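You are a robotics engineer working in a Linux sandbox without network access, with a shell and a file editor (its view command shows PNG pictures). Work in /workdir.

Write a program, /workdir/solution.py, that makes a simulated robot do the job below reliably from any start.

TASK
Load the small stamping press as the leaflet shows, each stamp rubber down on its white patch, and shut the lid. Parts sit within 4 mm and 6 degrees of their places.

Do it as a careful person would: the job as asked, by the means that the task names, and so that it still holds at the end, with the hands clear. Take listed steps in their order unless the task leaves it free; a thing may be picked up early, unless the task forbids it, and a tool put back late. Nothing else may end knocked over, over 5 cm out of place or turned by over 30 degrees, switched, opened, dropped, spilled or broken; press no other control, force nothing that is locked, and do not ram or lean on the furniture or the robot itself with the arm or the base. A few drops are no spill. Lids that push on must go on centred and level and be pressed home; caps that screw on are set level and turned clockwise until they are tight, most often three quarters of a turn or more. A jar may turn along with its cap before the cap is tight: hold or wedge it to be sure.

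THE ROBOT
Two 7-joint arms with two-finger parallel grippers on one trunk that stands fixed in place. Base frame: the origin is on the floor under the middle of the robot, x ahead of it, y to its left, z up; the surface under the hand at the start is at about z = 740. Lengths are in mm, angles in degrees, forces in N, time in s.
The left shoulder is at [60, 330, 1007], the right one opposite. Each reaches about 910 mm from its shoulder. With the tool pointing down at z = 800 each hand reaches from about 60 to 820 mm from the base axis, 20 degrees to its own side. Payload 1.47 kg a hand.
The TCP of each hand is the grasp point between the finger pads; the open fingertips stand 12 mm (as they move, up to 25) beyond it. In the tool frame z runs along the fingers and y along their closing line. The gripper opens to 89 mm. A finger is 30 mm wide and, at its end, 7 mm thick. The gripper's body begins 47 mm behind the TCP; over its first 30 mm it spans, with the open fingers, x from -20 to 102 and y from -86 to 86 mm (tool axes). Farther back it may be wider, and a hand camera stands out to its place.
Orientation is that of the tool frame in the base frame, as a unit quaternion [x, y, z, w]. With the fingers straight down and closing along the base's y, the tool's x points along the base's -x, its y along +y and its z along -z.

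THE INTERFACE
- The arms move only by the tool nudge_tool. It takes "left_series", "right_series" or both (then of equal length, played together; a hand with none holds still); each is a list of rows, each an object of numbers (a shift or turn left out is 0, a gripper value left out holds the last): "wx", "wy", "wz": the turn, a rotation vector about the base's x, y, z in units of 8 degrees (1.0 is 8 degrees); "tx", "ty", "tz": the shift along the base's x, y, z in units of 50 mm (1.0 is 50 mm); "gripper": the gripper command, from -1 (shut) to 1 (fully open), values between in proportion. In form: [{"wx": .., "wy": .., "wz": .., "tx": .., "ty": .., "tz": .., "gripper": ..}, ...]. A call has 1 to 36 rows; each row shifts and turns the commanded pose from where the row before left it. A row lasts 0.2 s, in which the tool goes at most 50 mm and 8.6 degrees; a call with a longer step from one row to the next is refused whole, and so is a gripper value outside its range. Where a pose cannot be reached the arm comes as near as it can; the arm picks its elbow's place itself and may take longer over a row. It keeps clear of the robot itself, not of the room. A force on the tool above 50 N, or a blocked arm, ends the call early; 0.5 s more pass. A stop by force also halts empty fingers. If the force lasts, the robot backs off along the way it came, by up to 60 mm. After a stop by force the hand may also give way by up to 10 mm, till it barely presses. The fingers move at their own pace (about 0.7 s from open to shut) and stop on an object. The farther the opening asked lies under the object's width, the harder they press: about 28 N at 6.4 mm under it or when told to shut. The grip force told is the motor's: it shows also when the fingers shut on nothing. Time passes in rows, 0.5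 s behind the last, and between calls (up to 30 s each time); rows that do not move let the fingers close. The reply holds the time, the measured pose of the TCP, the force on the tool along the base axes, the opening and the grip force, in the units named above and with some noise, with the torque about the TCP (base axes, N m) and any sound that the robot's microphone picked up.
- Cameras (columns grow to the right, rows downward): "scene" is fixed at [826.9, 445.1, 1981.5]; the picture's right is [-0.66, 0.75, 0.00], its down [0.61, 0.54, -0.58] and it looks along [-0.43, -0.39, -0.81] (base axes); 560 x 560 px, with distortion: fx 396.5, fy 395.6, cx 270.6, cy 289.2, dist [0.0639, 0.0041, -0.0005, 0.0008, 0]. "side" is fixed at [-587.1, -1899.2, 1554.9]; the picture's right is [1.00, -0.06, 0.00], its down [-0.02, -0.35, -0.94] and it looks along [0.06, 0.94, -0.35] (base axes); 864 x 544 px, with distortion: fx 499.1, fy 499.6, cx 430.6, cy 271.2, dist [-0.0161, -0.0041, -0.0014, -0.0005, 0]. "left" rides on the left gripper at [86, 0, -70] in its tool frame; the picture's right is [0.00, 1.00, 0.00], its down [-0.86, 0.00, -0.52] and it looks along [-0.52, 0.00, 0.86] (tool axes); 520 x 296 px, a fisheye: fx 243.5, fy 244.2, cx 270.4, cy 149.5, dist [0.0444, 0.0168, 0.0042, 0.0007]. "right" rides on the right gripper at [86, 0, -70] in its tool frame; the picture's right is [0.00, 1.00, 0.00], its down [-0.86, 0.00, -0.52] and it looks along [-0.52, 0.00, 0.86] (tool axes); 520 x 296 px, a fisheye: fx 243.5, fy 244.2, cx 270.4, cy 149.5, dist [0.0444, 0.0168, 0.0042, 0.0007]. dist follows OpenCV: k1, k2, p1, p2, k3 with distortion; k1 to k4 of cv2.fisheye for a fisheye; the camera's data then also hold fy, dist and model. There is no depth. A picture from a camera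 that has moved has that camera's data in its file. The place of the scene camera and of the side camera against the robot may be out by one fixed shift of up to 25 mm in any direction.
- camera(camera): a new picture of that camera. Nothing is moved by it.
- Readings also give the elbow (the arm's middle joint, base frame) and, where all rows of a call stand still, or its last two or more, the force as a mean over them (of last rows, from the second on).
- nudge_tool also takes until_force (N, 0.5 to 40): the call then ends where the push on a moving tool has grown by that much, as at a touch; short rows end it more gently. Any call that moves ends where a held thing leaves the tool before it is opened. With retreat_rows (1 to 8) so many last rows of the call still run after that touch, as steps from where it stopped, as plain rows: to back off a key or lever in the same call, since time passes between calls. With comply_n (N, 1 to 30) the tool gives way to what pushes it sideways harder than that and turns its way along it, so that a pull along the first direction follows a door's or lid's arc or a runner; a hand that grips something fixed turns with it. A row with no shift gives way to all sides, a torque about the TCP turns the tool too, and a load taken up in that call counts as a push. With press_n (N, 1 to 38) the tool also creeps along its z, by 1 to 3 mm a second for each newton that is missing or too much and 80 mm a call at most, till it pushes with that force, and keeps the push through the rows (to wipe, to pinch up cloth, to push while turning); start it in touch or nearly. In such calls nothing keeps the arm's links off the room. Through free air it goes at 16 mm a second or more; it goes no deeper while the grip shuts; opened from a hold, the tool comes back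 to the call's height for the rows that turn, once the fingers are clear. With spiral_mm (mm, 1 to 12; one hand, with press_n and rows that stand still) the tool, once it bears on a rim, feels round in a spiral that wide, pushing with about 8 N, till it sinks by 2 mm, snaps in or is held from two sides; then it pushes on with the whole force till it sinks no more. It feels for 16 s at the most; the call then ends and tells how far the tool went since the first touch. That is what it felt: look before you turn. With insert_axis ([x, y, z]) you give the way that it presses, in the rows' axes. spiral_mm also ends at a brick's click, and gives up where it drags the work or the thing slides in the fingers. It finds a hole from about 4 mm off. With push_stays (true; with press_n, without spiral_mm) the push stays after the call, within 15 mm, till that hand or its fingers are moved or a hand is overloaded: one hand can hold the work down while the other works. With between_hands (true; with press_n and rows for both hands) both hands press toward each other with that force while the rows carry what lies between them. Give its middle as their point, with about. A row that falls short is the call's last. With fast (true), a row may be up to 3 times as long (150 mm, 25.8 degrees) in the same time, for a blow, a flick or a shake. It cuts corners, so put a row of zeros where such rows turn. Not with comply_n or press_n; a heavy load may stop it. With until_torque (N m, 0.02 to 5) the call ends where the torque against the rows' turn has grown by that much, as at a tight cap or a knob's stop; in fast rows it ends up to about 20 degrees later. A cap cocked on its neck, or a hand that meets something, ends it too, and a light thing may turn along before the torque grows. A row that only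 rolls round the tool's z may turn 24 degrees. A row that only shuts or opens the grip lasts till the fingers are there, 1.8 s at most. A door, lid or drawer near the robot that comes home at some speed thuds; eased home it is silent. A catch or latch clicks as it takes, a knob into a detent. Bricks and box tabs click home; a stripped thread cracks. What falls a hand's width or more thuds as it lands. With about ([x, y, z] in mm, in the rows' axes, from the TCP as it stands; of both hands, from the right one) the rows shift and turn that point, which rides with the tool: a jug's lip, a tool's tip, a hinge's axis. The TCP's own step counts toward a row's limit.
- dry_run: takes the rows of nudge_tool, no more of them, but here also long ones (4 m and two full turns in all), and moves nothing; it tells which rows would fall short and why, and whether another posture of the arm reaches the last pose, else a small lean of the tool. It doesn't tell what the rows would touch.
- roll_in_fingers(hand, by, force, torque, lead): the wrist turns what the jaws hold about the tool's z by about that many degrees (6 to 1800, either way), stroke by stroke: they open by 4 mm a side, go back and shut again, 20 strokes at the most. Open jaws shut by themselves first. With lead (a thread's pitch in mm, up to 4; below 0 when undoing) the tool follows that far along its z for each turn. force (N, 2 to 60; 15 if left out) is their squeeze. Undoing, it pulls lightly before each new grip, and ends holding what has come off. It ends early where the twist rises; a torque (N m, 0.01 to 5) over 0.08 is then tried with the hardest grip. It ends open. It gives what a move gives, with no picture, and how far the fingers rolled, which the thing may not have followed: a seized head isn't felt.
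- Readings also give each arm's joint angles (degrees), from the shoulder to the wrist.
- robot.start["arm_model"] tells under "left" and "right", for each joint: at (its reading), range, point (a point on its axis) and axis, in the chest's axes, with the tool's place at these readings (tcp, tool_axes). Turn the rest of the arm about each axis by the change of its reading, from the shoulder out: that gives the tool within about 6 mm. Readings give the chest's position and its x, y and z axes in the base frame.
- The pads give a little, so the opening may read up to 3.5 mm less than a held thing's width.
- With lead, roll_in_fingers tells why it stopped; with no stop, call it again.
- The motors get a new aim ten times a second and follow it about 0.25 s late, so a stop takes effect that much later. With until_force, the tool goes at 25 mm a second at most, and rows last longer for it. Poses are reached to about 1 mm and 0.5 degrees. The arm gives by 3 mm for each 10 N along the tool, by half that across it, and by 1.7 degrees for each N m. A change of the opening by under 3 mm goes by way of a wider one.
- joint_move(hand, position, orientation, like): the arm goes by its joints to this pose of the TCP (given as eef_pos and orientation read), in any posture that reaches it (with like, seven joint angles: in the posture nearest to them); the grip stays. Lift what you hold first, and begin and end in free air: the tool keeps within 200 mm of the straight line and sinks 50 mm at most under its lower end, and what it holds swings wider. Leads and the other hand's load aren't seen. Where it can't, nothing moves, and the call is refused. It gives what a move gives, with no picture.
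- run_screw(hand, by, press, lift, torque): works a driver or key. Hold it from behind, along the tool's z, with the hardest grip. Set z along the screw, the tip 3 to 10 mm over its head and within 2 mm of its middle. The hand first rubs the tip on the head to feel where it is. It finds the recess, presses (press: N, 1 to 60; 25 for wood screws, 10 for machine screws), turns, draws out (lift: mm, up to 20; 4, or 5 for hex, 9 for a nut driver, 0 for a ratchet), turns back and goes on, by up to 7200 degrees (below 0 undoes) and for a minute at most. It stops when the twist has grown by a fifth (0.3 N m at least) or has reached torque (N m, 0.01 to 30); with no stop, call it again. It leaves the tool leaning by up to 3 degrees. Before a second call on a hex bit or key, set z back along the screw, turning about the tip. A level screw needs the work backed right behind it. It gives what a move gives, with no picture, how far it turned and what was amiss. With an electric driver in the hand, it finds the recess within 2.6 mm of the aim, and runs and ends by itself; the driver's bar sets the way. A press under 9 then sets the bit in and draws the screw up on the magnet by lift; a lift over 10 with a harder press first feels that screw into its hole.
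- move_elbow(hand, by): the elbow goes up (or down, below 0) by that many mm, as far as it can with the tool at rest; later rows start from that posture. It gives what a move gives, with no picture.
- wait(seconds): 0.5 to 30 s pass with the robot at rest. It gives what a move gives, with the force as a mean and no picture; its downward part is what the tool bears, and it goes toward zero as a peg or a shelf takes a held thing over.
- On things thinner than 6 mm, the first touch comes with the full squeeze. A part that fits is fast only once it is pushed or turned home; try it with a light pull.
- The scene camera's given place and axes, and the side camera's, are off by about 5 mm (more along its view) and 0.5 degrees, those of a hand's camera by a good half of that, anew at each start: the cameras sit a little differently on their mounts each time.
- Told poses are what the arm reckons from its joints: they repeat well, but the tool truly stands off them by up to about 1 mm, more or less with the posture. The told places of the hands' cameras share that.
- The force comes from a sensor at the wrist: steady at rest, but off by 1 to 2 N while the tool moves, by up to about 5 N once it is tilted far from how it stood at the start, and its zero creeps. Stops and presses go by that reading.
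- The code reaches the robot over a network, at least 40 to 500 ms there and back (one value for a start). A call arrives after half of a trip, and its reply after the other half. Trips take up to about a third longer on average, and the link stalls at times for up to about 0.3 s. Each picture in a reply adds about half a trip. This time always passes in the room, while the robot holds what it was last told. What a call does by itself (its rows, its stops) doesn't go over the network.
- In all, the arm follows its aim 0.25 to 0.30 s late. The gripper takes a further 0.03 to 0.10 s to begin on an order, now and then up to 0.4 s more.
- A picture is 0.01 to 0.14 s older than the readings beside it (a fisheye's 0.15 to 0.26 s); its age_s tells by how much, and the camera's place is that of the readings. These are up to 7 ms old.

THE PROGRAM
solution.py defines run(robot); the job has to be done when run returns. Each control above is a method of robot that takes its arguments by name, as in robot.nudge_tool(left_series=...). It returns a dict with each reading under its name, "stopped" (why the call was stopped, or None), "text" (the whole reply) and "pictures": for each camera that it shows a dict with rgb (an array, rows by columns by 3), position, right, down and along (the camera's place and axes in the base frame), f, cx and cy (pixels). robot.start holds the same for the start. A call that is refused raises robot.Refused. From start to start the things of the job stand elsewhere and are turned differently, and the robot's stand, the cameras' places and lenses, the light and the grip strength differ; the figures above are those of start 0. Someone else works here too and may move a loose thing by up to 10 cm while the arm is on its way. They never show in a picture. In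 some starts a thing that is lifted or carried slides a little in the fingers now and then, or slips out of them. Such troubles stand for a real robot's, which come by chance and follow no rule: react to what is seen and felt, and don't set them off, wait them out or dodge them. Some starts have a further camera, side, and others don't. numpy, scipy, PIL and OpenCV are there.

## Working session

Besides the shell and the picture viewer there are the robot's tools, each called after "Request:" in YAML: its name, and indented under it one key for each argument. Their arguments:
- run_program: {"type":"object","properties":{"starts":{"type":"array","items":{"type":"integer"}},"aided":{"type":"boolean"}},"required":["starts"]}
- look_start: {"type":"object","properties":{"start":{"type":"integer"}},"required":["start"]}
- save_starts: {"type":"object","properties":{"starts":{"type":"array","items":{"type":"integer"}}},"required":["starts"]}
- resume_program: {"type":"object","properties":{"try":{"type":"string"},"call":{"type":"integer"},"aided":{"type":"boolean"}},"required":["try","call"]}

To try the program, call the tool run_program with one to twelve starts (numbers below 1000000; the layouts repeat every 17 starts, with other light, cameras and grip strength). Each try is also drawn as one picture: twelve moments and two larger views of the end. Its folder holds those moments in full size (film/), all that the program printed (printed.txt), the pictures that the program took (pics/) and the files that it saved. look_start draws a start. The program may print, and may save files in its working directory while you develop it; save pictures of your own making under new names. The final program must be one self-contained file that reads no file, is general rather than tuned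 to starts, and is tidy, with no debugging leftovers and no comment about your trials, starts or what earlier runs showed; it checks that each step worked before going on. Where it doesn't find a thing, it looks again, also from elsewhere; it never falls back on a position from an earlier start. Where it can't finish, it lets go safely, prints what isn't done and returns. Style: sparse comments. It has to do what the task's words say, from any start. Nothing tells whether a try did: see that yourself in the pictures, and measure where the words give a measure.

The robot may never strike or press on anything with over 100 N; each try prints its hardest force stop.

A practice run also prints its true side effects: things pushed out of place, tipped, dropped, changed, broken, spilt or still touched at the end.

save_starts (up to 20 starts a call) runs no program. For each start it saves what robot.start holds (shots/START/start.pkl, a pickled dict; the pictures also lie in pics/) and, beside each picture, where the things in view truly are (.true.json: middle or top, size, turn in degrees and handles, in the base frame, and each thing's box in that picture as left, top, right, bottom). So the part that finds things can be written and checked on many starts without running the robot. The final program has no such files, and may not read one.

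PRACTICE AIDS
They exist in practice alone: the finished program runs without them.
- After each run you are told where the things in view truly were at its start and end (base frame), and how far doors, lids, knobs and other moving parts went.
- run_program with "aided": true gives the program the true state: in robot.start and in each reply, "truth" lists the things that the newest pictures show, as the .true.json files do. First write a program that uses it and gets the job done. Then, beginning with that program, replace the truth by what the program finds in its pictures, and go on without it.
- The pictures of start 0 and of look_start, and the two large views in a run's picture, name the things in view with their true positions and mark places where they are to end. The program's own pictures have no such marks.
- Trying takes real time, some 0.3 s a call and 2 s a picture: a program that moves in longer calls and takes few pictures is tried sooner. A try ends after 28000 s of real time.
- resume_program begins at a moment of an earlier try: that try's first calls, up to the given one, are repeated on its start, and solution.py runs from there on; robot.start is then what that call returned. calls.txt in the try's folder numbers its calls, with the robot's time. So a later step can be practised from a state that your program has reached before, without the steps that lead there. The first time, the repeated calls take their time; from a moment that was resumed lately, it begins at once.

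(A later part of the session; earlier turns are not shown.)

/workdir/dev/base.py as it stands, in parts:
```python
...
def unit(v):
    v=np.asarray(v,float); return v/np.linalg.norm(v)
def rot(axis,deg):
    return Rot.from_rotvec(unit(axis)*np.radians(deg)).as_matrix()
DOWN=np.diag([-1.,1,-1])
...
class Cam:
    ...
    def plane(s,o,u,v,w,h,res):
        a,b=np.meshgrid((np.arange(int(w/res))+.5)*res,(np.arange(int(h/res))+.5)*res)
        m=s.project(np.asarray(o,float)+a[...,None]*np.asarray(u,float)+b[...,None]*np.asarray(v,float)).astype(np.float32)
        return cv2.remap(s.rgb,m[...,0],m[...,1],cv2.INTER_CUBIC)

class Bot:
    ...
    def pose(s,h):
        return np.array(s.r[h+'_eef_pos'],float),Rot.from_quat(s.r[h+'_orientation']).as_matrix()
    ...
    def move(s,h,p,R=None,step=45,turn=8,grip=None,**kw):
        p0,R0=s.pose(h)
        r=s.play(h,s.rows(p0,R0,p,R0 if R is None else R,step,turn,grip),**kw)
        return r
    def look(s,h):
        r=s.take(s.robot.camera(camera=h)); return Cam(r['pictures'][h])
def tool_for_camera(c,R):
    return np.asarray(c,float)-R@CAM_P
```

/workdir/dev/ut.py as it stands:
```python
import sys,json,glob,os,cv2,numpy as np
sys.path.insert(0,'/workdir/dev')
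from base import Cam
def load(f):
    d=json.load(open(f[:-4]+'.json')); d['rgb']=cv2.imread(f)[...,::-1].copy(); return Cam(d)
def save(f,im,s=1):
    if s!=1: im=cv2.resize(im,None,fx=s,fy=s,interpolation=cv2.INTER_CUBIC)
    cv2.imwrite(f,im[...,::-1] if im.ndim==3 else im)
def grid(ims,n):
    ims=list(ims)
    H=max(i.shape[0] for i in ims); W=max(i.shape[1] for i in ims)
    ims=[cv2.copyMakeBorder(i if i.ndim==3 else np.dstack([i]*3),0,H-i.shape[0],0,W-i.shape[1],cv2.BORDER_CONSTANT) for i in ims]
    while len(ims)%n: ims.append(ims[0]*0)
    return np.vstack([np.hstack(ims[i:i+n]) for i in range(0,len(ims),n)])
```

Request:
run_program:
  starts: [0]
  aided: true

```text
start 0: the program ran to its end; ended at 4 s after 3 calls; force stops 0; side effects: none; picture: runs/003_start0/film.png
truly, at the start (base frame, mm): small stamping press middle [484.0, 15.0, 749.0], turned 122.0 degrees; daisy rubber stamp middle [695.0, 362.0, 752.0], turned 90.0 degrees; butterfly rubber stamp middle [695.0, 298.0, 752.0], turned 90.0 degrees; star rubber stamp middle [697.0, 234.0, 752.0], turned 90.0 degrees; leaf rubber stamp middle [628.0, 370.0, 752.0], turned 90.0 degrees; heart rubber stamp middle [628.0, 322.0, 752.0], turned 90.0 degrees; greeting rubber stamp middle [628.0, 248.0, 752.0], turned 90.0 degrees; teal magnet middle [599.0, 461.0, 744.0], turned -16.0 degrees; teal magnet middle [710.0, 146.0, 744.0], turned -157.0 degrees; teal magnet middle [531.0, 409.0, 751.0], turned 55.0 degrees; teal magnet middle [775.0, 287.0, 744.0], turned -21.0 degrees; lilac card panel middle [618.0, -277.0, 803.0], turned -98.0 degrees; magnetic grid sheet middle [613.0, -316.0, 820.0], turned -98.0 degrees; thick foam pad middle [608.0, -356.0, 820.0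], turned 82.0 degrees; small press lid middle [384.0, 176.0, 760.0], turned to 178.0 degrees (shut 0.0, open 178.0); stamp board middle [610.0, 300.0, 744.0], turned -90.0 degrees
truly, at the end (base frame, mm): small stamping press middle [484.0, 15.0, 749.0], turned 122.0 degrees; daisy rubber stamp middle [695.0, 362.0, 752.0], turned 90.0 degrees; butterfly rubber stamp middle [695.0, 298.0, 752.0], turned 90.0 degrees; star rubber stamp middle [697.0, 234.0, 752.0], turned 90.0 degrees; leaf rubber stamp middle [628.0, 370.0, 752.0], turned 90.0 degrees; heart rubber stamp middle [628.0, 322.0, 752.0], turned 90.0 degrees; greeting rubber stamp middle [628.0, 248.0, 752.0], turned 90.0 degrees; teal magnet middle [599.0, 461.0, 744.0], turned -16.0 degrees; teal magnet middle [710.0, 146.0, 744.0], turned -157.0 degrees; teal magnet middle [531.0, 409.0, 751.0], turned 55.0 degrees; teal magnet middle [775.0, 287.0, 744.0], turned -21.0 degrees; lilac card panel middle [618.0, -277.0, 803.0], turned -98.0 degrees; magnetic grid sheet middle [613.0, -316.0, 820.0], turned -98.0 degrees; thick foam pad middle [608.0, -356.0, 820.0], turned 82.0 degrees; press leaflet middle [853.0, 5.0, 873.0], turned -91.0 degrees; teal napkin middle [617.0, 562.0, 762.0], its own corners [[526.0, 625.0, 783.0], [540.0, 497.0, 744.0], [700.0, 503.0, 744.0], [675.0, 623.0, 744.0]], 29% lying open
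truly, parts that move: small press lid turns from 0 (shut) to 178 (open) degrees: 178 at the start, 178 to 178 on the way, 178 at the end
749.0], 'size': [189.0, 230.0, 18.0], 'yaw': 122.0, 'tilt': 0, 'foot_top_z': [740.0, 758.0]}, {'name': 'daisy rubber stamp', 'centre': [695.0, 362.0, 752.0], 'size': [40.0, 40.0, 8.0], 'yaw': 90.0, 'tilt': 180, 'foot_top_z': [748.0, 756.0]}, {'name': 'butterfly rubber stamp', 'centre': [695.0, 298.0, 752.0], 'size': [34.0, 26.0, 8.0], 'yaw': 90.0, 'tilt': 180, 'foot_top_z': [748.0, 756.0]}, {'name': 'star rubber stamp', 'centre': [697.0, 234.0, 752.0], 'size': [30.0, 29.0, 8.0], 'yaw': 90.0, 'tilt': 180, 'foot_top_z': [748.0, 756.0]}, {'name': 'leaf rubber stamp', 'centre': [628.0, 370.0, 752.0], 'size': [20.0, 40.0, 8.0], 'yaw': 90.0, 'tilt': 180, 'foot_top_z': [748.0, 756.0]}, {'name': 'heart rubber stamp', 'centre': [628.0, 322.0, 752.0], 'size': [26.0, 25.0, 8.0], 'yaw': 90.0, 'tilt': 180, 'foot_top_z': [748.0, 756.0]}, {'name': 'greeting rubber stamp', 'centre': [628.0, 248.0, 752.0], 'size': [66.0, 18.0, 8.0], 'yaw': 90.0, 'tilt': 180, 'foot_top_z': [748.0, 756.0]}, {'name': 'teal magnet', 'centre': [599.0, 461.0, 744.0], 'size': [40.0, 12.0, 8.0], 'yaw': -16.0, 'tilt': 0, 'foot_top_z': [740.0, 748.0]}, {'name': 'teal magnet', 'centre': [710.0, 146.0, 744.0], 'size': [40.0, 12.0, 8.0], 'yaw': -157.0, 'tilt': 0, 'foot_top_z': [740.0, 748.0]}, {'name': 'teal magnet', 'centre': [531.0, 409.0, 751.0], 'size': [40.0, 12.0, 8.0], 'yaw': 55.0, 'tilt': 20, 'foot_top_z': [740.0, 761.0]}, {'name': 'teal magnet', 'centre': [775.0, 287.0, 744.0], 'size': [40.0, 12.0, 8.0], 'yaw': -21.0, 'tilt': 0, 'foot_top_z': [740.0, 748.0]}, {'name': 'lilac card panel', 'centre': [618.0, -277.0, 803.0], 'size': [114.0, 162.0, 1.0], 'yaw': -98.0, 'tilt':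 90, 'foot_top_z': [746.0, 860.0]}, {'name': 'magnetic grid sheet', 'centre': [613.0, -316.0, 820.0], 'size': [148.0, 196.0, 2.0], 'yaw': -98.0, 'tilt': 90, 'foot_top_z': [746.0, 894.0]}, {'name': 'thick foam pad', 'centre': [608.0, -356.0, 820.0], 'size': [148.0, 196.0, 4.0], 'yaw': 82.0, 'tilt': 90, 'foot_top_z': [746.0, 894.0]}, {'name': 'small press lid', 'centre': [384.0, 176.0, 760.0], 'handles': [[333.0, 259.0, 763.0]], 'moves': 'turns', 'axis': [-0.85, -0.53, 0.0], 'pivot': [435.0, 94.0, 759.0], 'now': 178.0, 'shut_open': [0.0, 178.0]}, {'name': 'stamp board', 'centre': [610.0, 300.0, 744.0], 'size': [210.0, 250.0, 8.0], 'yaw': -90.0, 'tilt': 0, 'foot_top_z': [740.0, 748.0]}]
[{'name': 'press leaflet', 'centre': [853.0, 5.0, 873.0], 'size': [420.0, 193.0, 265.0], 'yaw': -91.0, 'tilt': 0, 'foot_top_z': [740.0, 1005.0]}]
```

View /workdir/runs/002_start0/film.png

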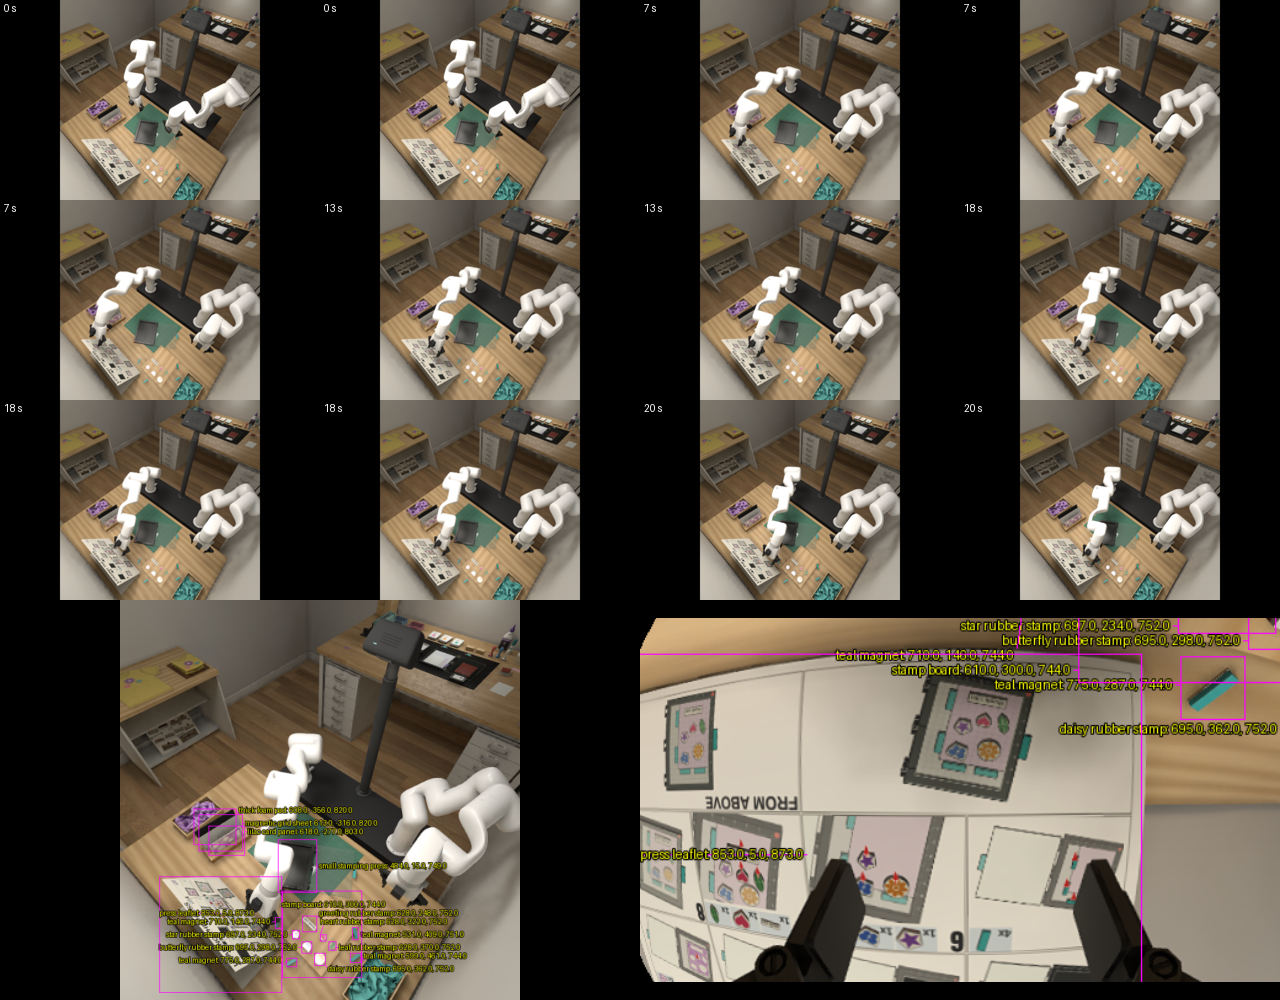

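```bash
cd /workdir; cat > dev/e1.py <<'E'
def run(robot):
    b=Bot(robot)
    Q=rot(Z,-1)
    up=Q@unit([0.454,0,0.891]); n=Q@unit([-0.891,0,0.454]); side=Q@Y
    o=np.array([756.5,5,740.])
    b.move('left',[400,450,1030])
    R=Q@rot(Y,-34)@DOWN
    b.move('right',tool_for_camera(o+up*150+n*250,R),R); b.look('right')
    def go(h,y,v,d,tilt):
        R=Q@rot(Y,-tilt)@DOWN
        r=b.move(h,tool_for_camera(o+up*v+side*y+n*d,R),R,until_force=8)
        print(y,v,d,tilt,r['stopped'],b.pose(h)[0]); b.look(h)
    for a in [(-105,75,140,34),(-105,65,130,34),(-100,50,115,48),(-110,40,108,55),(-100,35,102,60),(-105,30,100,63),(-55,110,102,60),(-155,110,102,60),(-155,200,102,60),(-55,200,102,60),(-55,200,200,50)]:
        go('right',*a)
    b.move('right',[450,-300,1050],DOWN)
    for a in [(105,150,200,50),(105,35,102,60),(155,110,102,60),(55,110,102,60),(55,200,102,60),(155,200,102,60),(155,200,200,50)]:
        go('left',*a)
    b.move('left',[560,300,1000],DOWN)
    for p in [[650,260,830],[650,350,830],[700,260,800],[700,350,800]]:
        b.move('left',p,DOWN); b.look('left')
    b.move('left',[400,450,1030])
    b.move('right',[450,0,1000],DOWN)
    R=rot(Z,122-90)@rot(Y,25)@DOWN
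    for c in [[484,15,950],[484,15,900]]:
        b.move('right',tool_for_camera(c,R),R); b.look('right')
    R=rot(Z,122-90)@DOWN
    for c in [[400,-60,880],[470,-100,870],[340,50,870]]:
        b.move('right',tool_for_camera(c,R),R); b.look('right')
    b.move('right',[480,0,1000],DOWN)
    R=rot(Z,-98)@rot(Y,-35)@DOWN
    b.move('right',tool_for_camera([640,-70,900],R),R); b.look('right')
    b.move('right',tool_for_camera([635,-120,870],R),R); b.look('right')
E
cat dev/base.py dev/e1.py > solution.py
```

```text
(no output)
```

Request:
run_program:
  starts: [0]

```text
start 0: the program ran to its end; ended at 130 s after 66 calls; force stops 0; side effects: none; picture: runs/004_start0/film.png
truly, at the start (base frame, mm): small stamping press middle [484.0, 15.0, 749.0], turned 122.0 degrees; daisy rubber stamp middle [695.0, 362.0, 752.0], turned 90.0 degrees; butterfly rubber stamp middle [695.0, 298.0, 752.0], turned 90.0 degrees; star rubber stamp middle [697.0, 234.0, 752.0], turned 90.0 degrees; leaf rubber stamp middle [628.0, 370.0, 752.0], turned 90.0 degrees; heart rubber stamp middle [628.0, 322.0, 752.0], turned 90.0 degrees; greeting rubber stamp middle [628.0, 248.0, 752.0], turned 90.0 degrees; teal magnet middle [599.0, 461.0, 744.0], turned -16.0 degrees; teal magnet middle [710.0, 146.0, 744.0], turned -157.0 degrees; teal magnet middle [531.0, 409.0, 751.0], turned 55.0 degrees; teal magnet middle [775.0, 287.0, 744.0], turned -21.0 degrees; lilac card panel middle [618.0, -277.0, 803.0], turned -98.0 degrees; magnetic grid sheet middle [613.0, -316.0, 820.0], turned -98.0 degrees; thick foam pad middle [608.0, -356.0, 820.0], turned 82.0 degrees; small press lid middle [384.0, 176.0, 760.0], turned to 178.0 degrees (shut 0.0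, open 178.0); stamp board middle [610.0, 300.0, 744.0], turned -90.0 degrees
truly, at the end (base frame, mm): small stamping press middle [484.0, 15.0, 749.0], turned 122.0 degrees; daisy rubber stamp middle [695.0, 362.0, 752.0], turned 90.0 degrees; butterfly rubber stamp middle [695.0, 298.0, 752.0], turned 90.0 degrees; star rubber stamp middle [697.0, 234.0, 752.0], turned 90.0 degrees; leaf rubber stamp middle [628.0, 370.0, 752.0], turned 90.0 degrees; heart rubber stamp middle [628.0, 322.0, 752.0], turned 90.0 degrees; greeting rubber stamp middle [628.0, 248.0, 752.0], turned 90.0 degrees; teal magnet middle [599.0, 461.0, 744.0], turned -16.0 degrees; teal magnet middle [710.0, 146.0, 744.0], turned -157.0 degrees; teal magnet middle [531.0, 409.0, 751.0], turned 55.0 degrees; teal magnet middle [775.0, 287.0, 744.0], turned -21.0 degrees; lilac card panel middle [618.0, -277.0, 803.0], turned -98.0 degrees; magnetic grid sheet middle [613.0, -316.0, 820.0], turned -98.0 degrees; thick foam pad middle [608.0, -356.0, 820.0], turned 82.0 degrees; sheet holder middle [613.0, -316.0, 756.0], turned -98.0 degrees; purple napkin middle [623.0, -535.0, 764.0], its own corners [[561.0, -467.0, 744.0], [557.0, -581.0, 744.0], [682.0, -576.0, 744.0], [646.0, -508.0, 788.0]], 30% lying open
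truly, parts that move: small press lid turns from 0 (shut) to 178 (open) degrees: 178 at the start, 178 to 178 on the way, 178 at the end
-105 75 140 34 None [ 774.5 -100.2  860.9]
-105 65 130 34 None [ 779.1 -101.1  846.7]
-100 50 115 48 None [784.4 -94.8 854.6]
-110 40 108 55 None [ 783.7 -107.   855.9]
-100 35 102 60 None [782.8 -93.9 855.9]
-105 30 100 63 None [ 780.9 -100.7  857.1]
-55 110 102 60 None [817.8 -51.3 923.1]
-155 110 102 60 None [ 816.9 -151.   923.7]
-155 200 102 60 None [ 857.6 -151.7 1004.6]
-55 200 102 60 None [ 858.5  -51.9 1002.8]
-55 200 200 50 None [ 776.8  -50.1 1030.2]
105 150 200 50 None [757.5 110.1 985.5]
105 35 102 60 None [786.4 109.9 857.1]
155 110 102 60 None [822.2 158.5 924.1]
55 110 102 60 None [820.1  59.  923.9]
55 200 102 60 None [ 860.8   59.1 1003.5]
155 200 102 60 None [ 863.1  157.1 1004.1]
155 200 200 50 None [ 780.6  160.5 1030. ]
```

```bash
cd /workdir; python3 - <<'E'
import sys; sys.path.insert(0,'dev')
from ut import *
from base import *
fs=sorted(glob.glob('runs/004_start0/pics/*.png'))[4:]
print(list(enumerate(map(os.path.basename,fs))))
Q=rot(Z,-1)
up=Q@unit([0.454,0,0.891]); n=Q@unit([-0.891,0,0.454]); side=Q@Y
o=np.array([756.5,5,740.])
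def pan(i,y,v,w=110,h=100,res=.2):
    return load(fs[i]).plane(o+side*(y+w/2)+up*(v+h/2),-side,-up,w,h,res)
save('v/a.png',grid([pan(6,-100,50),pan(13,105,50),pan(14,152,135),pan(15,52,135),pan(7,-52,135),pan(8,-152,135),pan(17,152,220),pan(10,-52,220),pan(9,-152,220)],3))
save('v/b.png',grid([load(f).rgb for f in fs[19:]],3))
E
```

```text
[(0, '003_right.png'), (1, '006_right.png'), (2, '008_right.png'), (3, '010_right.png'), (4, '012_right.png'), (5, '015_right.png'), (6, '017_right.png'), (7, '020_right.png'), (8, '022_right.png'), (9, '025_right.png'), (10, '027_right.png'), (11, '030_right.png'), (12, '034_left.png'), (13, '037_left.png'), (14, '039_left.png'), (15, '042_left.png'), (16, '044_left.png'), (17, '047_left.png'), (18, '049_left.png'), (19, '053_left.png'), (20, '055_left.png'), (21, '058_left.png'), (22, '060_left.png'), (23, '065_right.png'), (24, '067_right.png'), (25, '070_right.png'), (26, '072_right.png'), (27, '074_right.png'), (28, '078_right.png'), (29, '080_right.png')]
```

View /workdir/v/a.png

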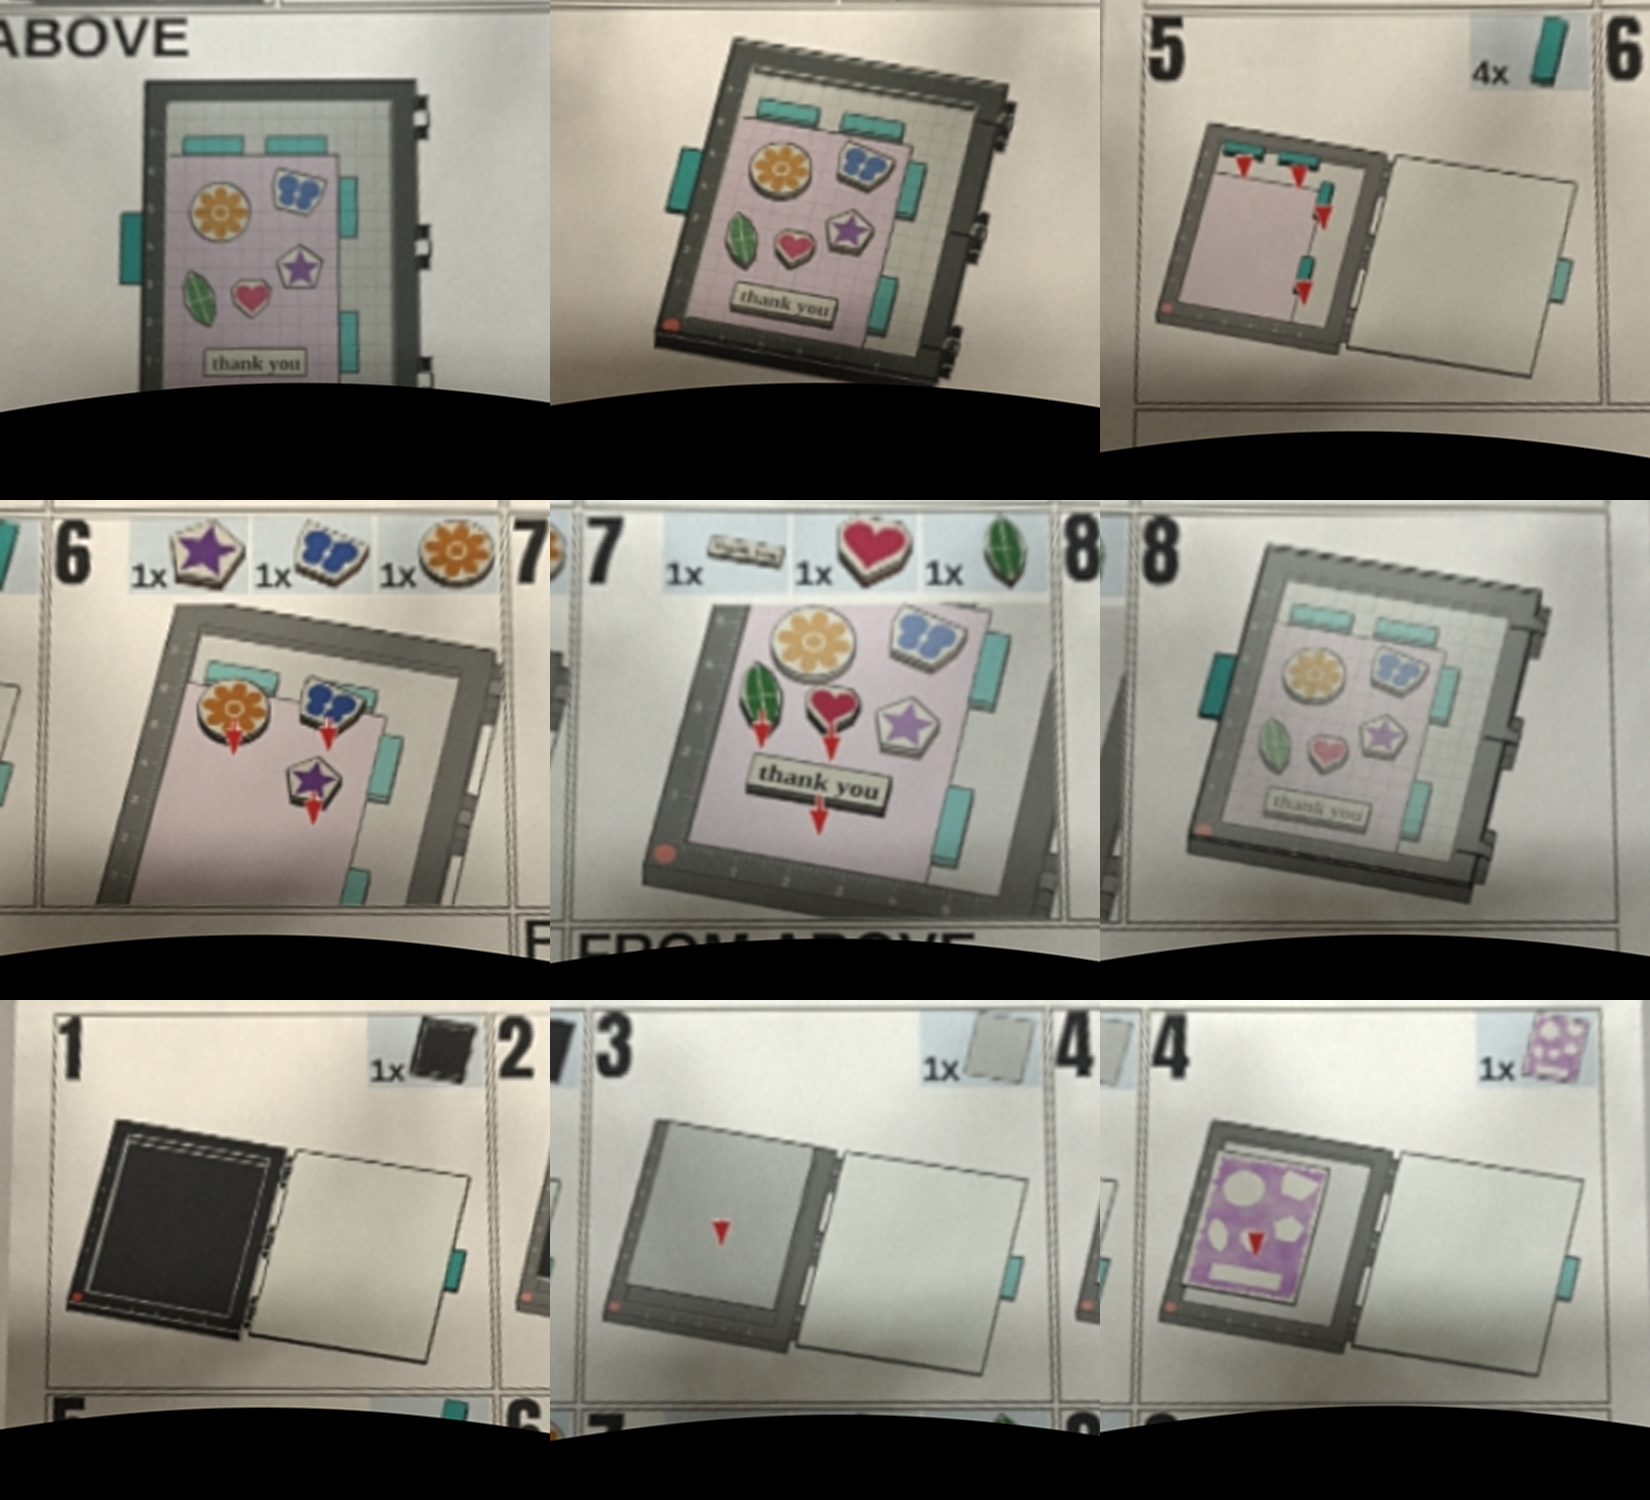

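View /workdir/v/b.png

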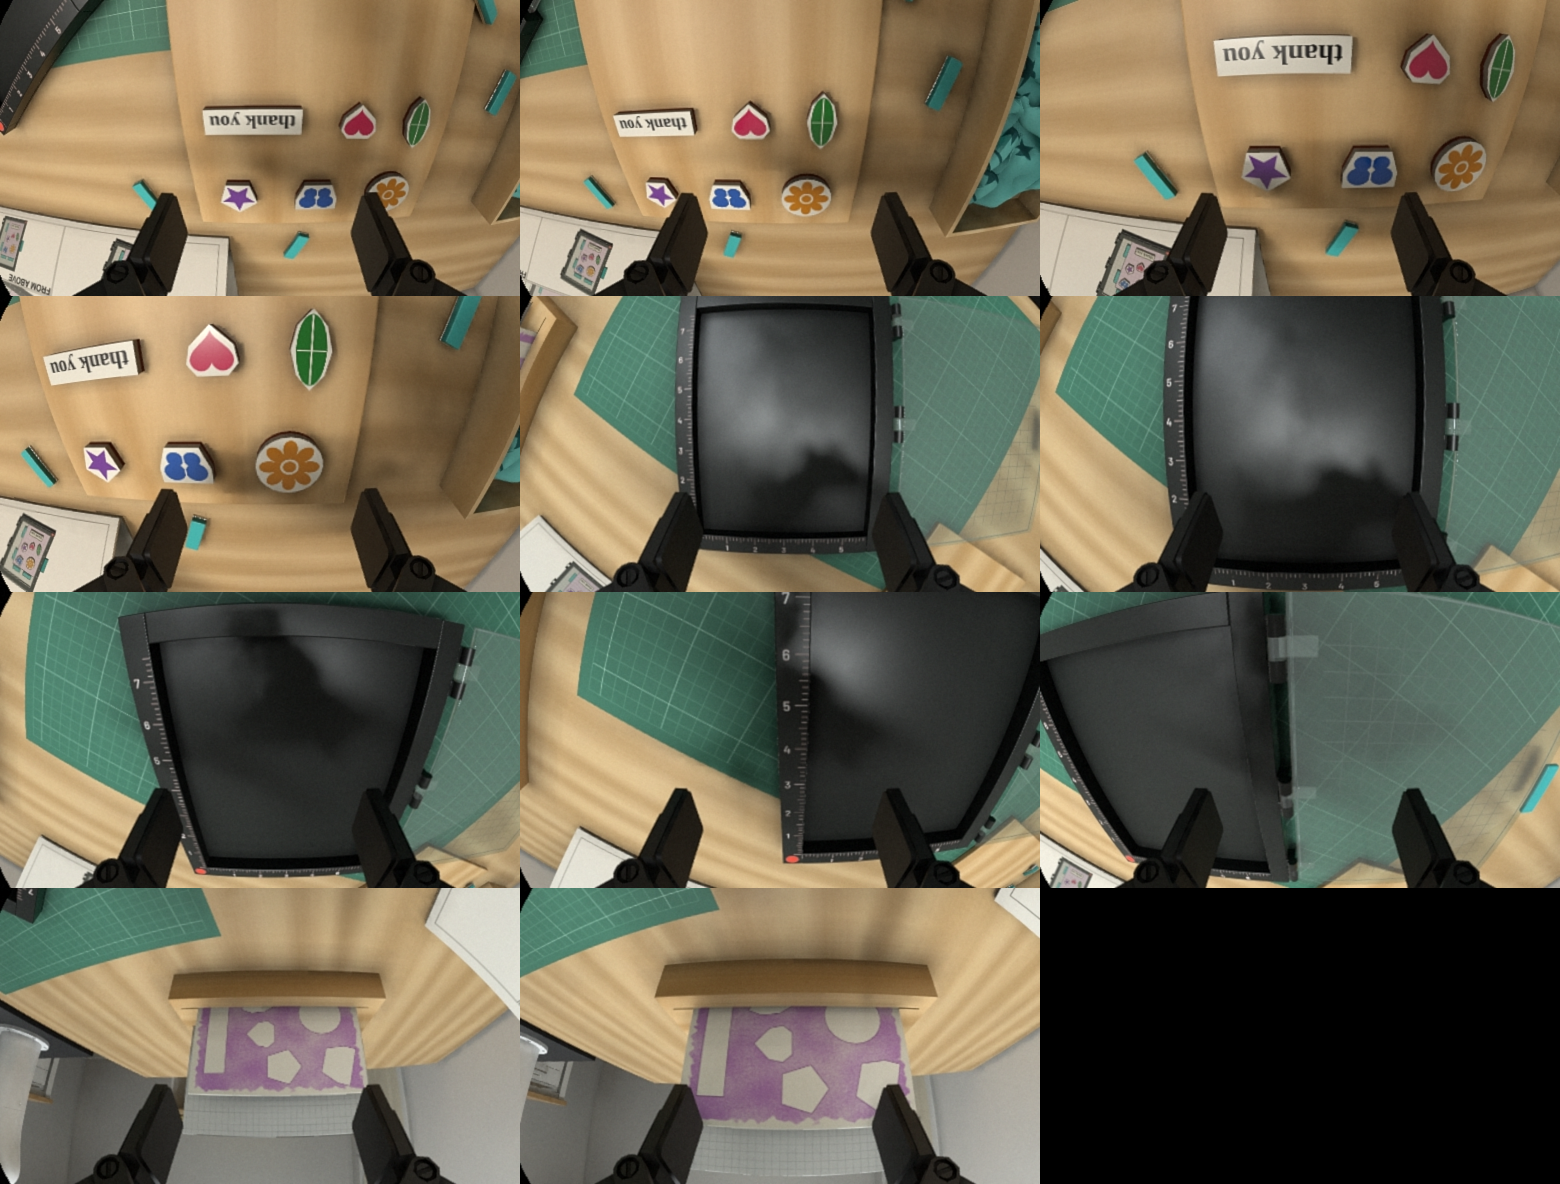

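```bash
cd /workdir; cat >> dev/ut.py <<'E'
def ruled(im,x0,y1,res,step=10,lab=20):
    im=im.copy(); H,W=im.shape[:2]; ov=im.copy()
    for x in np.arange(np.ceil(x0/step)*step,x0+W*res,step):
        u=int(round((x-x0)/res-.5)); cv2.line(ov,(u,0),(u,H),(255,255,0),1)
    for y in np.arange(np.floor(y1/step)*step,y1-H*res,-step):
        v=int(round((y1-y)/res-.5)); cv2.line(ov,(0,v),(W,v),(255,255,0),1)
    im=cv2.addWeighted(im,.8,ov,.2,0)
    for x in np.arange(np.ceil(x0/lab)*lab,x0+W*res,lab):
        cv2.putText(im,'%d'%x,(int((x-x0)/res)-8,12),0,.4,(255,255,0),1)
    for y in np.arange(np.floor(y1/lab)*lab,y1-H*res,-lab):
        cv2.putText(im,'%d'%y,(0,int((y1-y)/res)+4),0,.4,(255,255,0),1)
    return im
def gam(im,g=.6): return (255*(im/255.)**g).astype(np.uint8)
E
python3 - <<'E'
import sys; sys.path.insert(0,'dev')
from ut import *
from base import *
fs=sorted(glob.glob('runs/004_start0/pics/*.png'))[4:]
P=rot(Z,122); c=np.array([484,15,758.])
ims=[]
for i in (23,25):
    im=load(fs[i]).plane(c+P@[-110,130,0],P[:,0],-P[:,1],230,260,.3)
    ims.append(ruled(gam(im),-110,130,.3))
save('v/a.png',grid(ims,2))
Q=rot(Z,-1)
up=Q@unit([0.454,0,0.891]); n=Q@unit([-0.891,0,0.454]); side=Q@Y
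o=np.array([756.5,5,740.])
def pan(i,y,v,w=76,h=80,res=.1):
    return load(fs[i]).plane(o+side*(y+w/2)+up*(v+h/2),-side,-up,w,h,res)
save('v/b.png',grid([pan(2,-102,50),pan(3,-102,50)],2))
E
```

```text
(no output)
```

View /workdir/v/a.png

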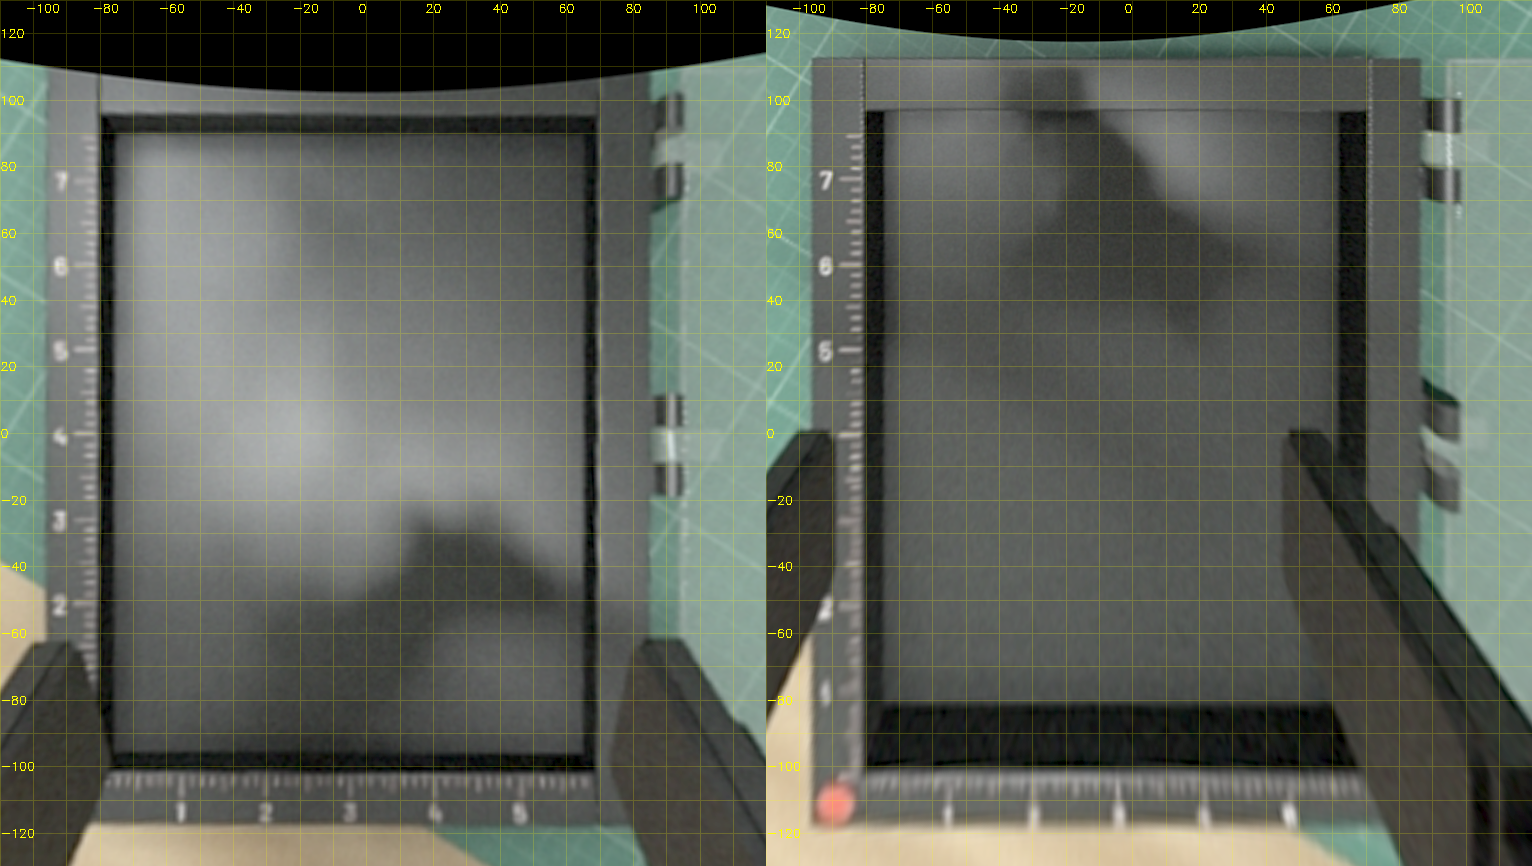

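View /workdir/v/b.png

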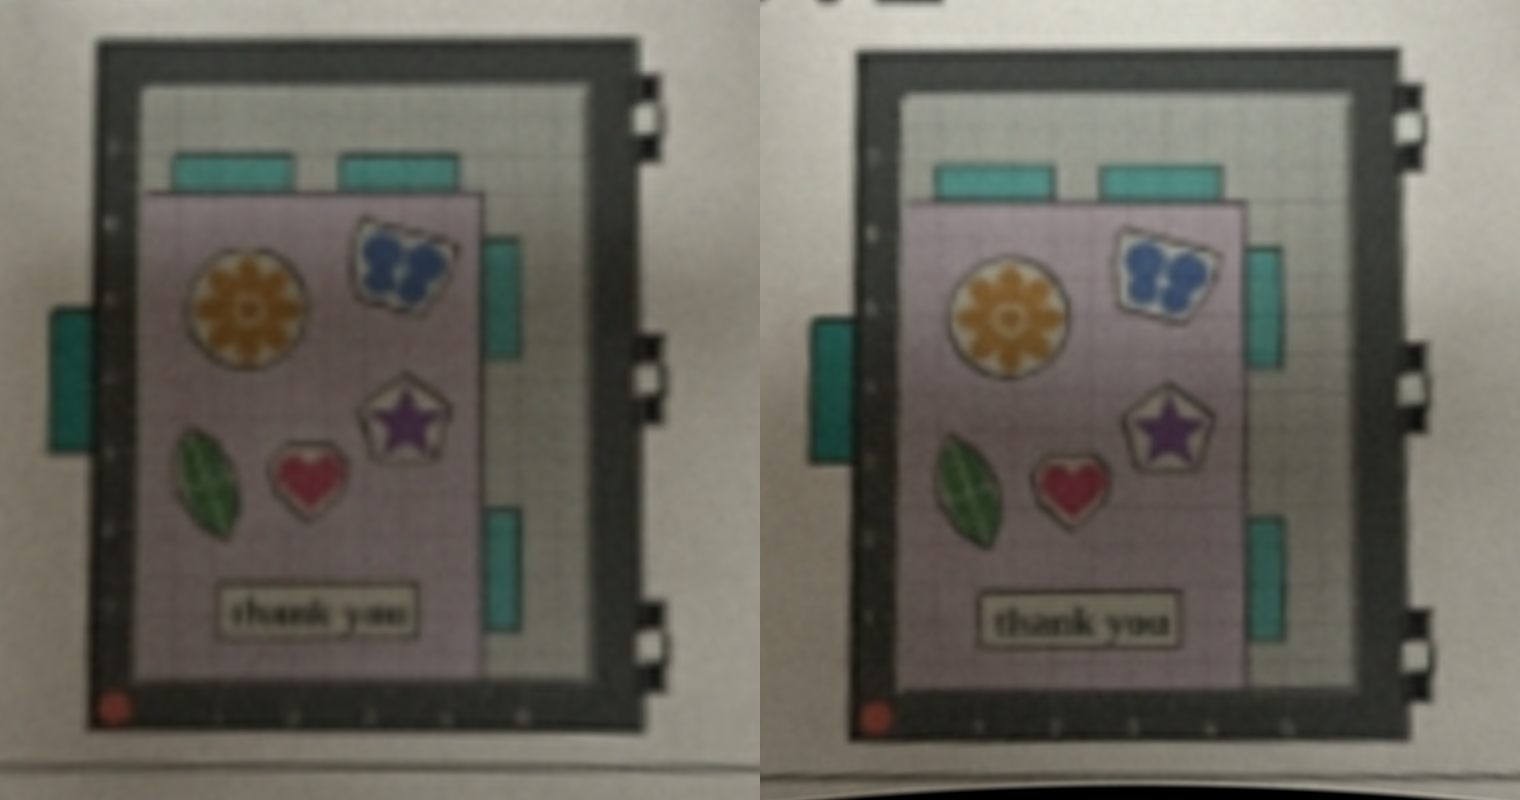

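```bash
cd /workdir; python3 - <<'E'
import sys; sys.path.insert(0,'dev')
from ut import *
from base import *
fs=sorted(glob.glob('runs/004_start0/pics/*.png'))[4:]
Q=rot(Z,-1)
up=Q@unit([0.454,0,0.891]); n=Q@unit([-0.891,0,0.454]); side=Q@Y
o=np.array([756.5,5,740.])
def pan(i,y,v,w=76,h=80,res=.1):
    return load(fs[i]).plane(o+side*(y+w/2)+up*(v+h/2),-side,-up,w,h,res)
a=pan(3,-102,50)
src=np.float32([[97.5,52],[640,47.5],[651,740],[90,740]])
res=.2
to=lambda x,y:[(x+110)/res-.5,(125-y)/res-.5]
H=cv2.getPerspectiveTransform(src,np.float32([to(-90.5,114.5),to(90.5,114.5),to(90.5,-114.5),to(-90.5,-114.5)]))
ref=cv2.warpPerspective(a,H,(1100,1250))
acc=[ref.astype(float)]
g=lambda im: cv2.GaussianBlur(cv2.cvtColor(im,cv2.COLOR_RGB2GRAY).astype(np.float32),(0,0),2)-cv2.GaussianBlur(cv2.cvtColor(im,cv2.COLOR_RGB2GRAY).astype(np.float32),(0,0),25)
for i in (1,2):
    b=cv2.warpPerspective(pan(i,-102,50),H,(1100,1250))
    s,_=cv2.phaseCorrelate(g(ref),g(b))
    W=np.array([[1,0,s[0]],[0,1,s[1]],[0,0,1]],np.float32)
    cc,W=cv2.findTransformECC(g(ref),g(b),W,cv2.MOTION_HOMOGRAPHY)
    print(cc)
    acc.append(cv2.warpPerspective(b,W,(1100,1250),flags=cv2.WARP_INVERSE_MAP|cv2.INTER_LINEAR).astype(float))
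m=np.clip(np.mean(acc,0)*1.6,0,255).astype(np.uint8)
save('v/above.png',m)
save('v/a.png',ruled(m,-110,125,res,10,10))
E
```

```text
0.9668772688177305
0.9664021613760316
```

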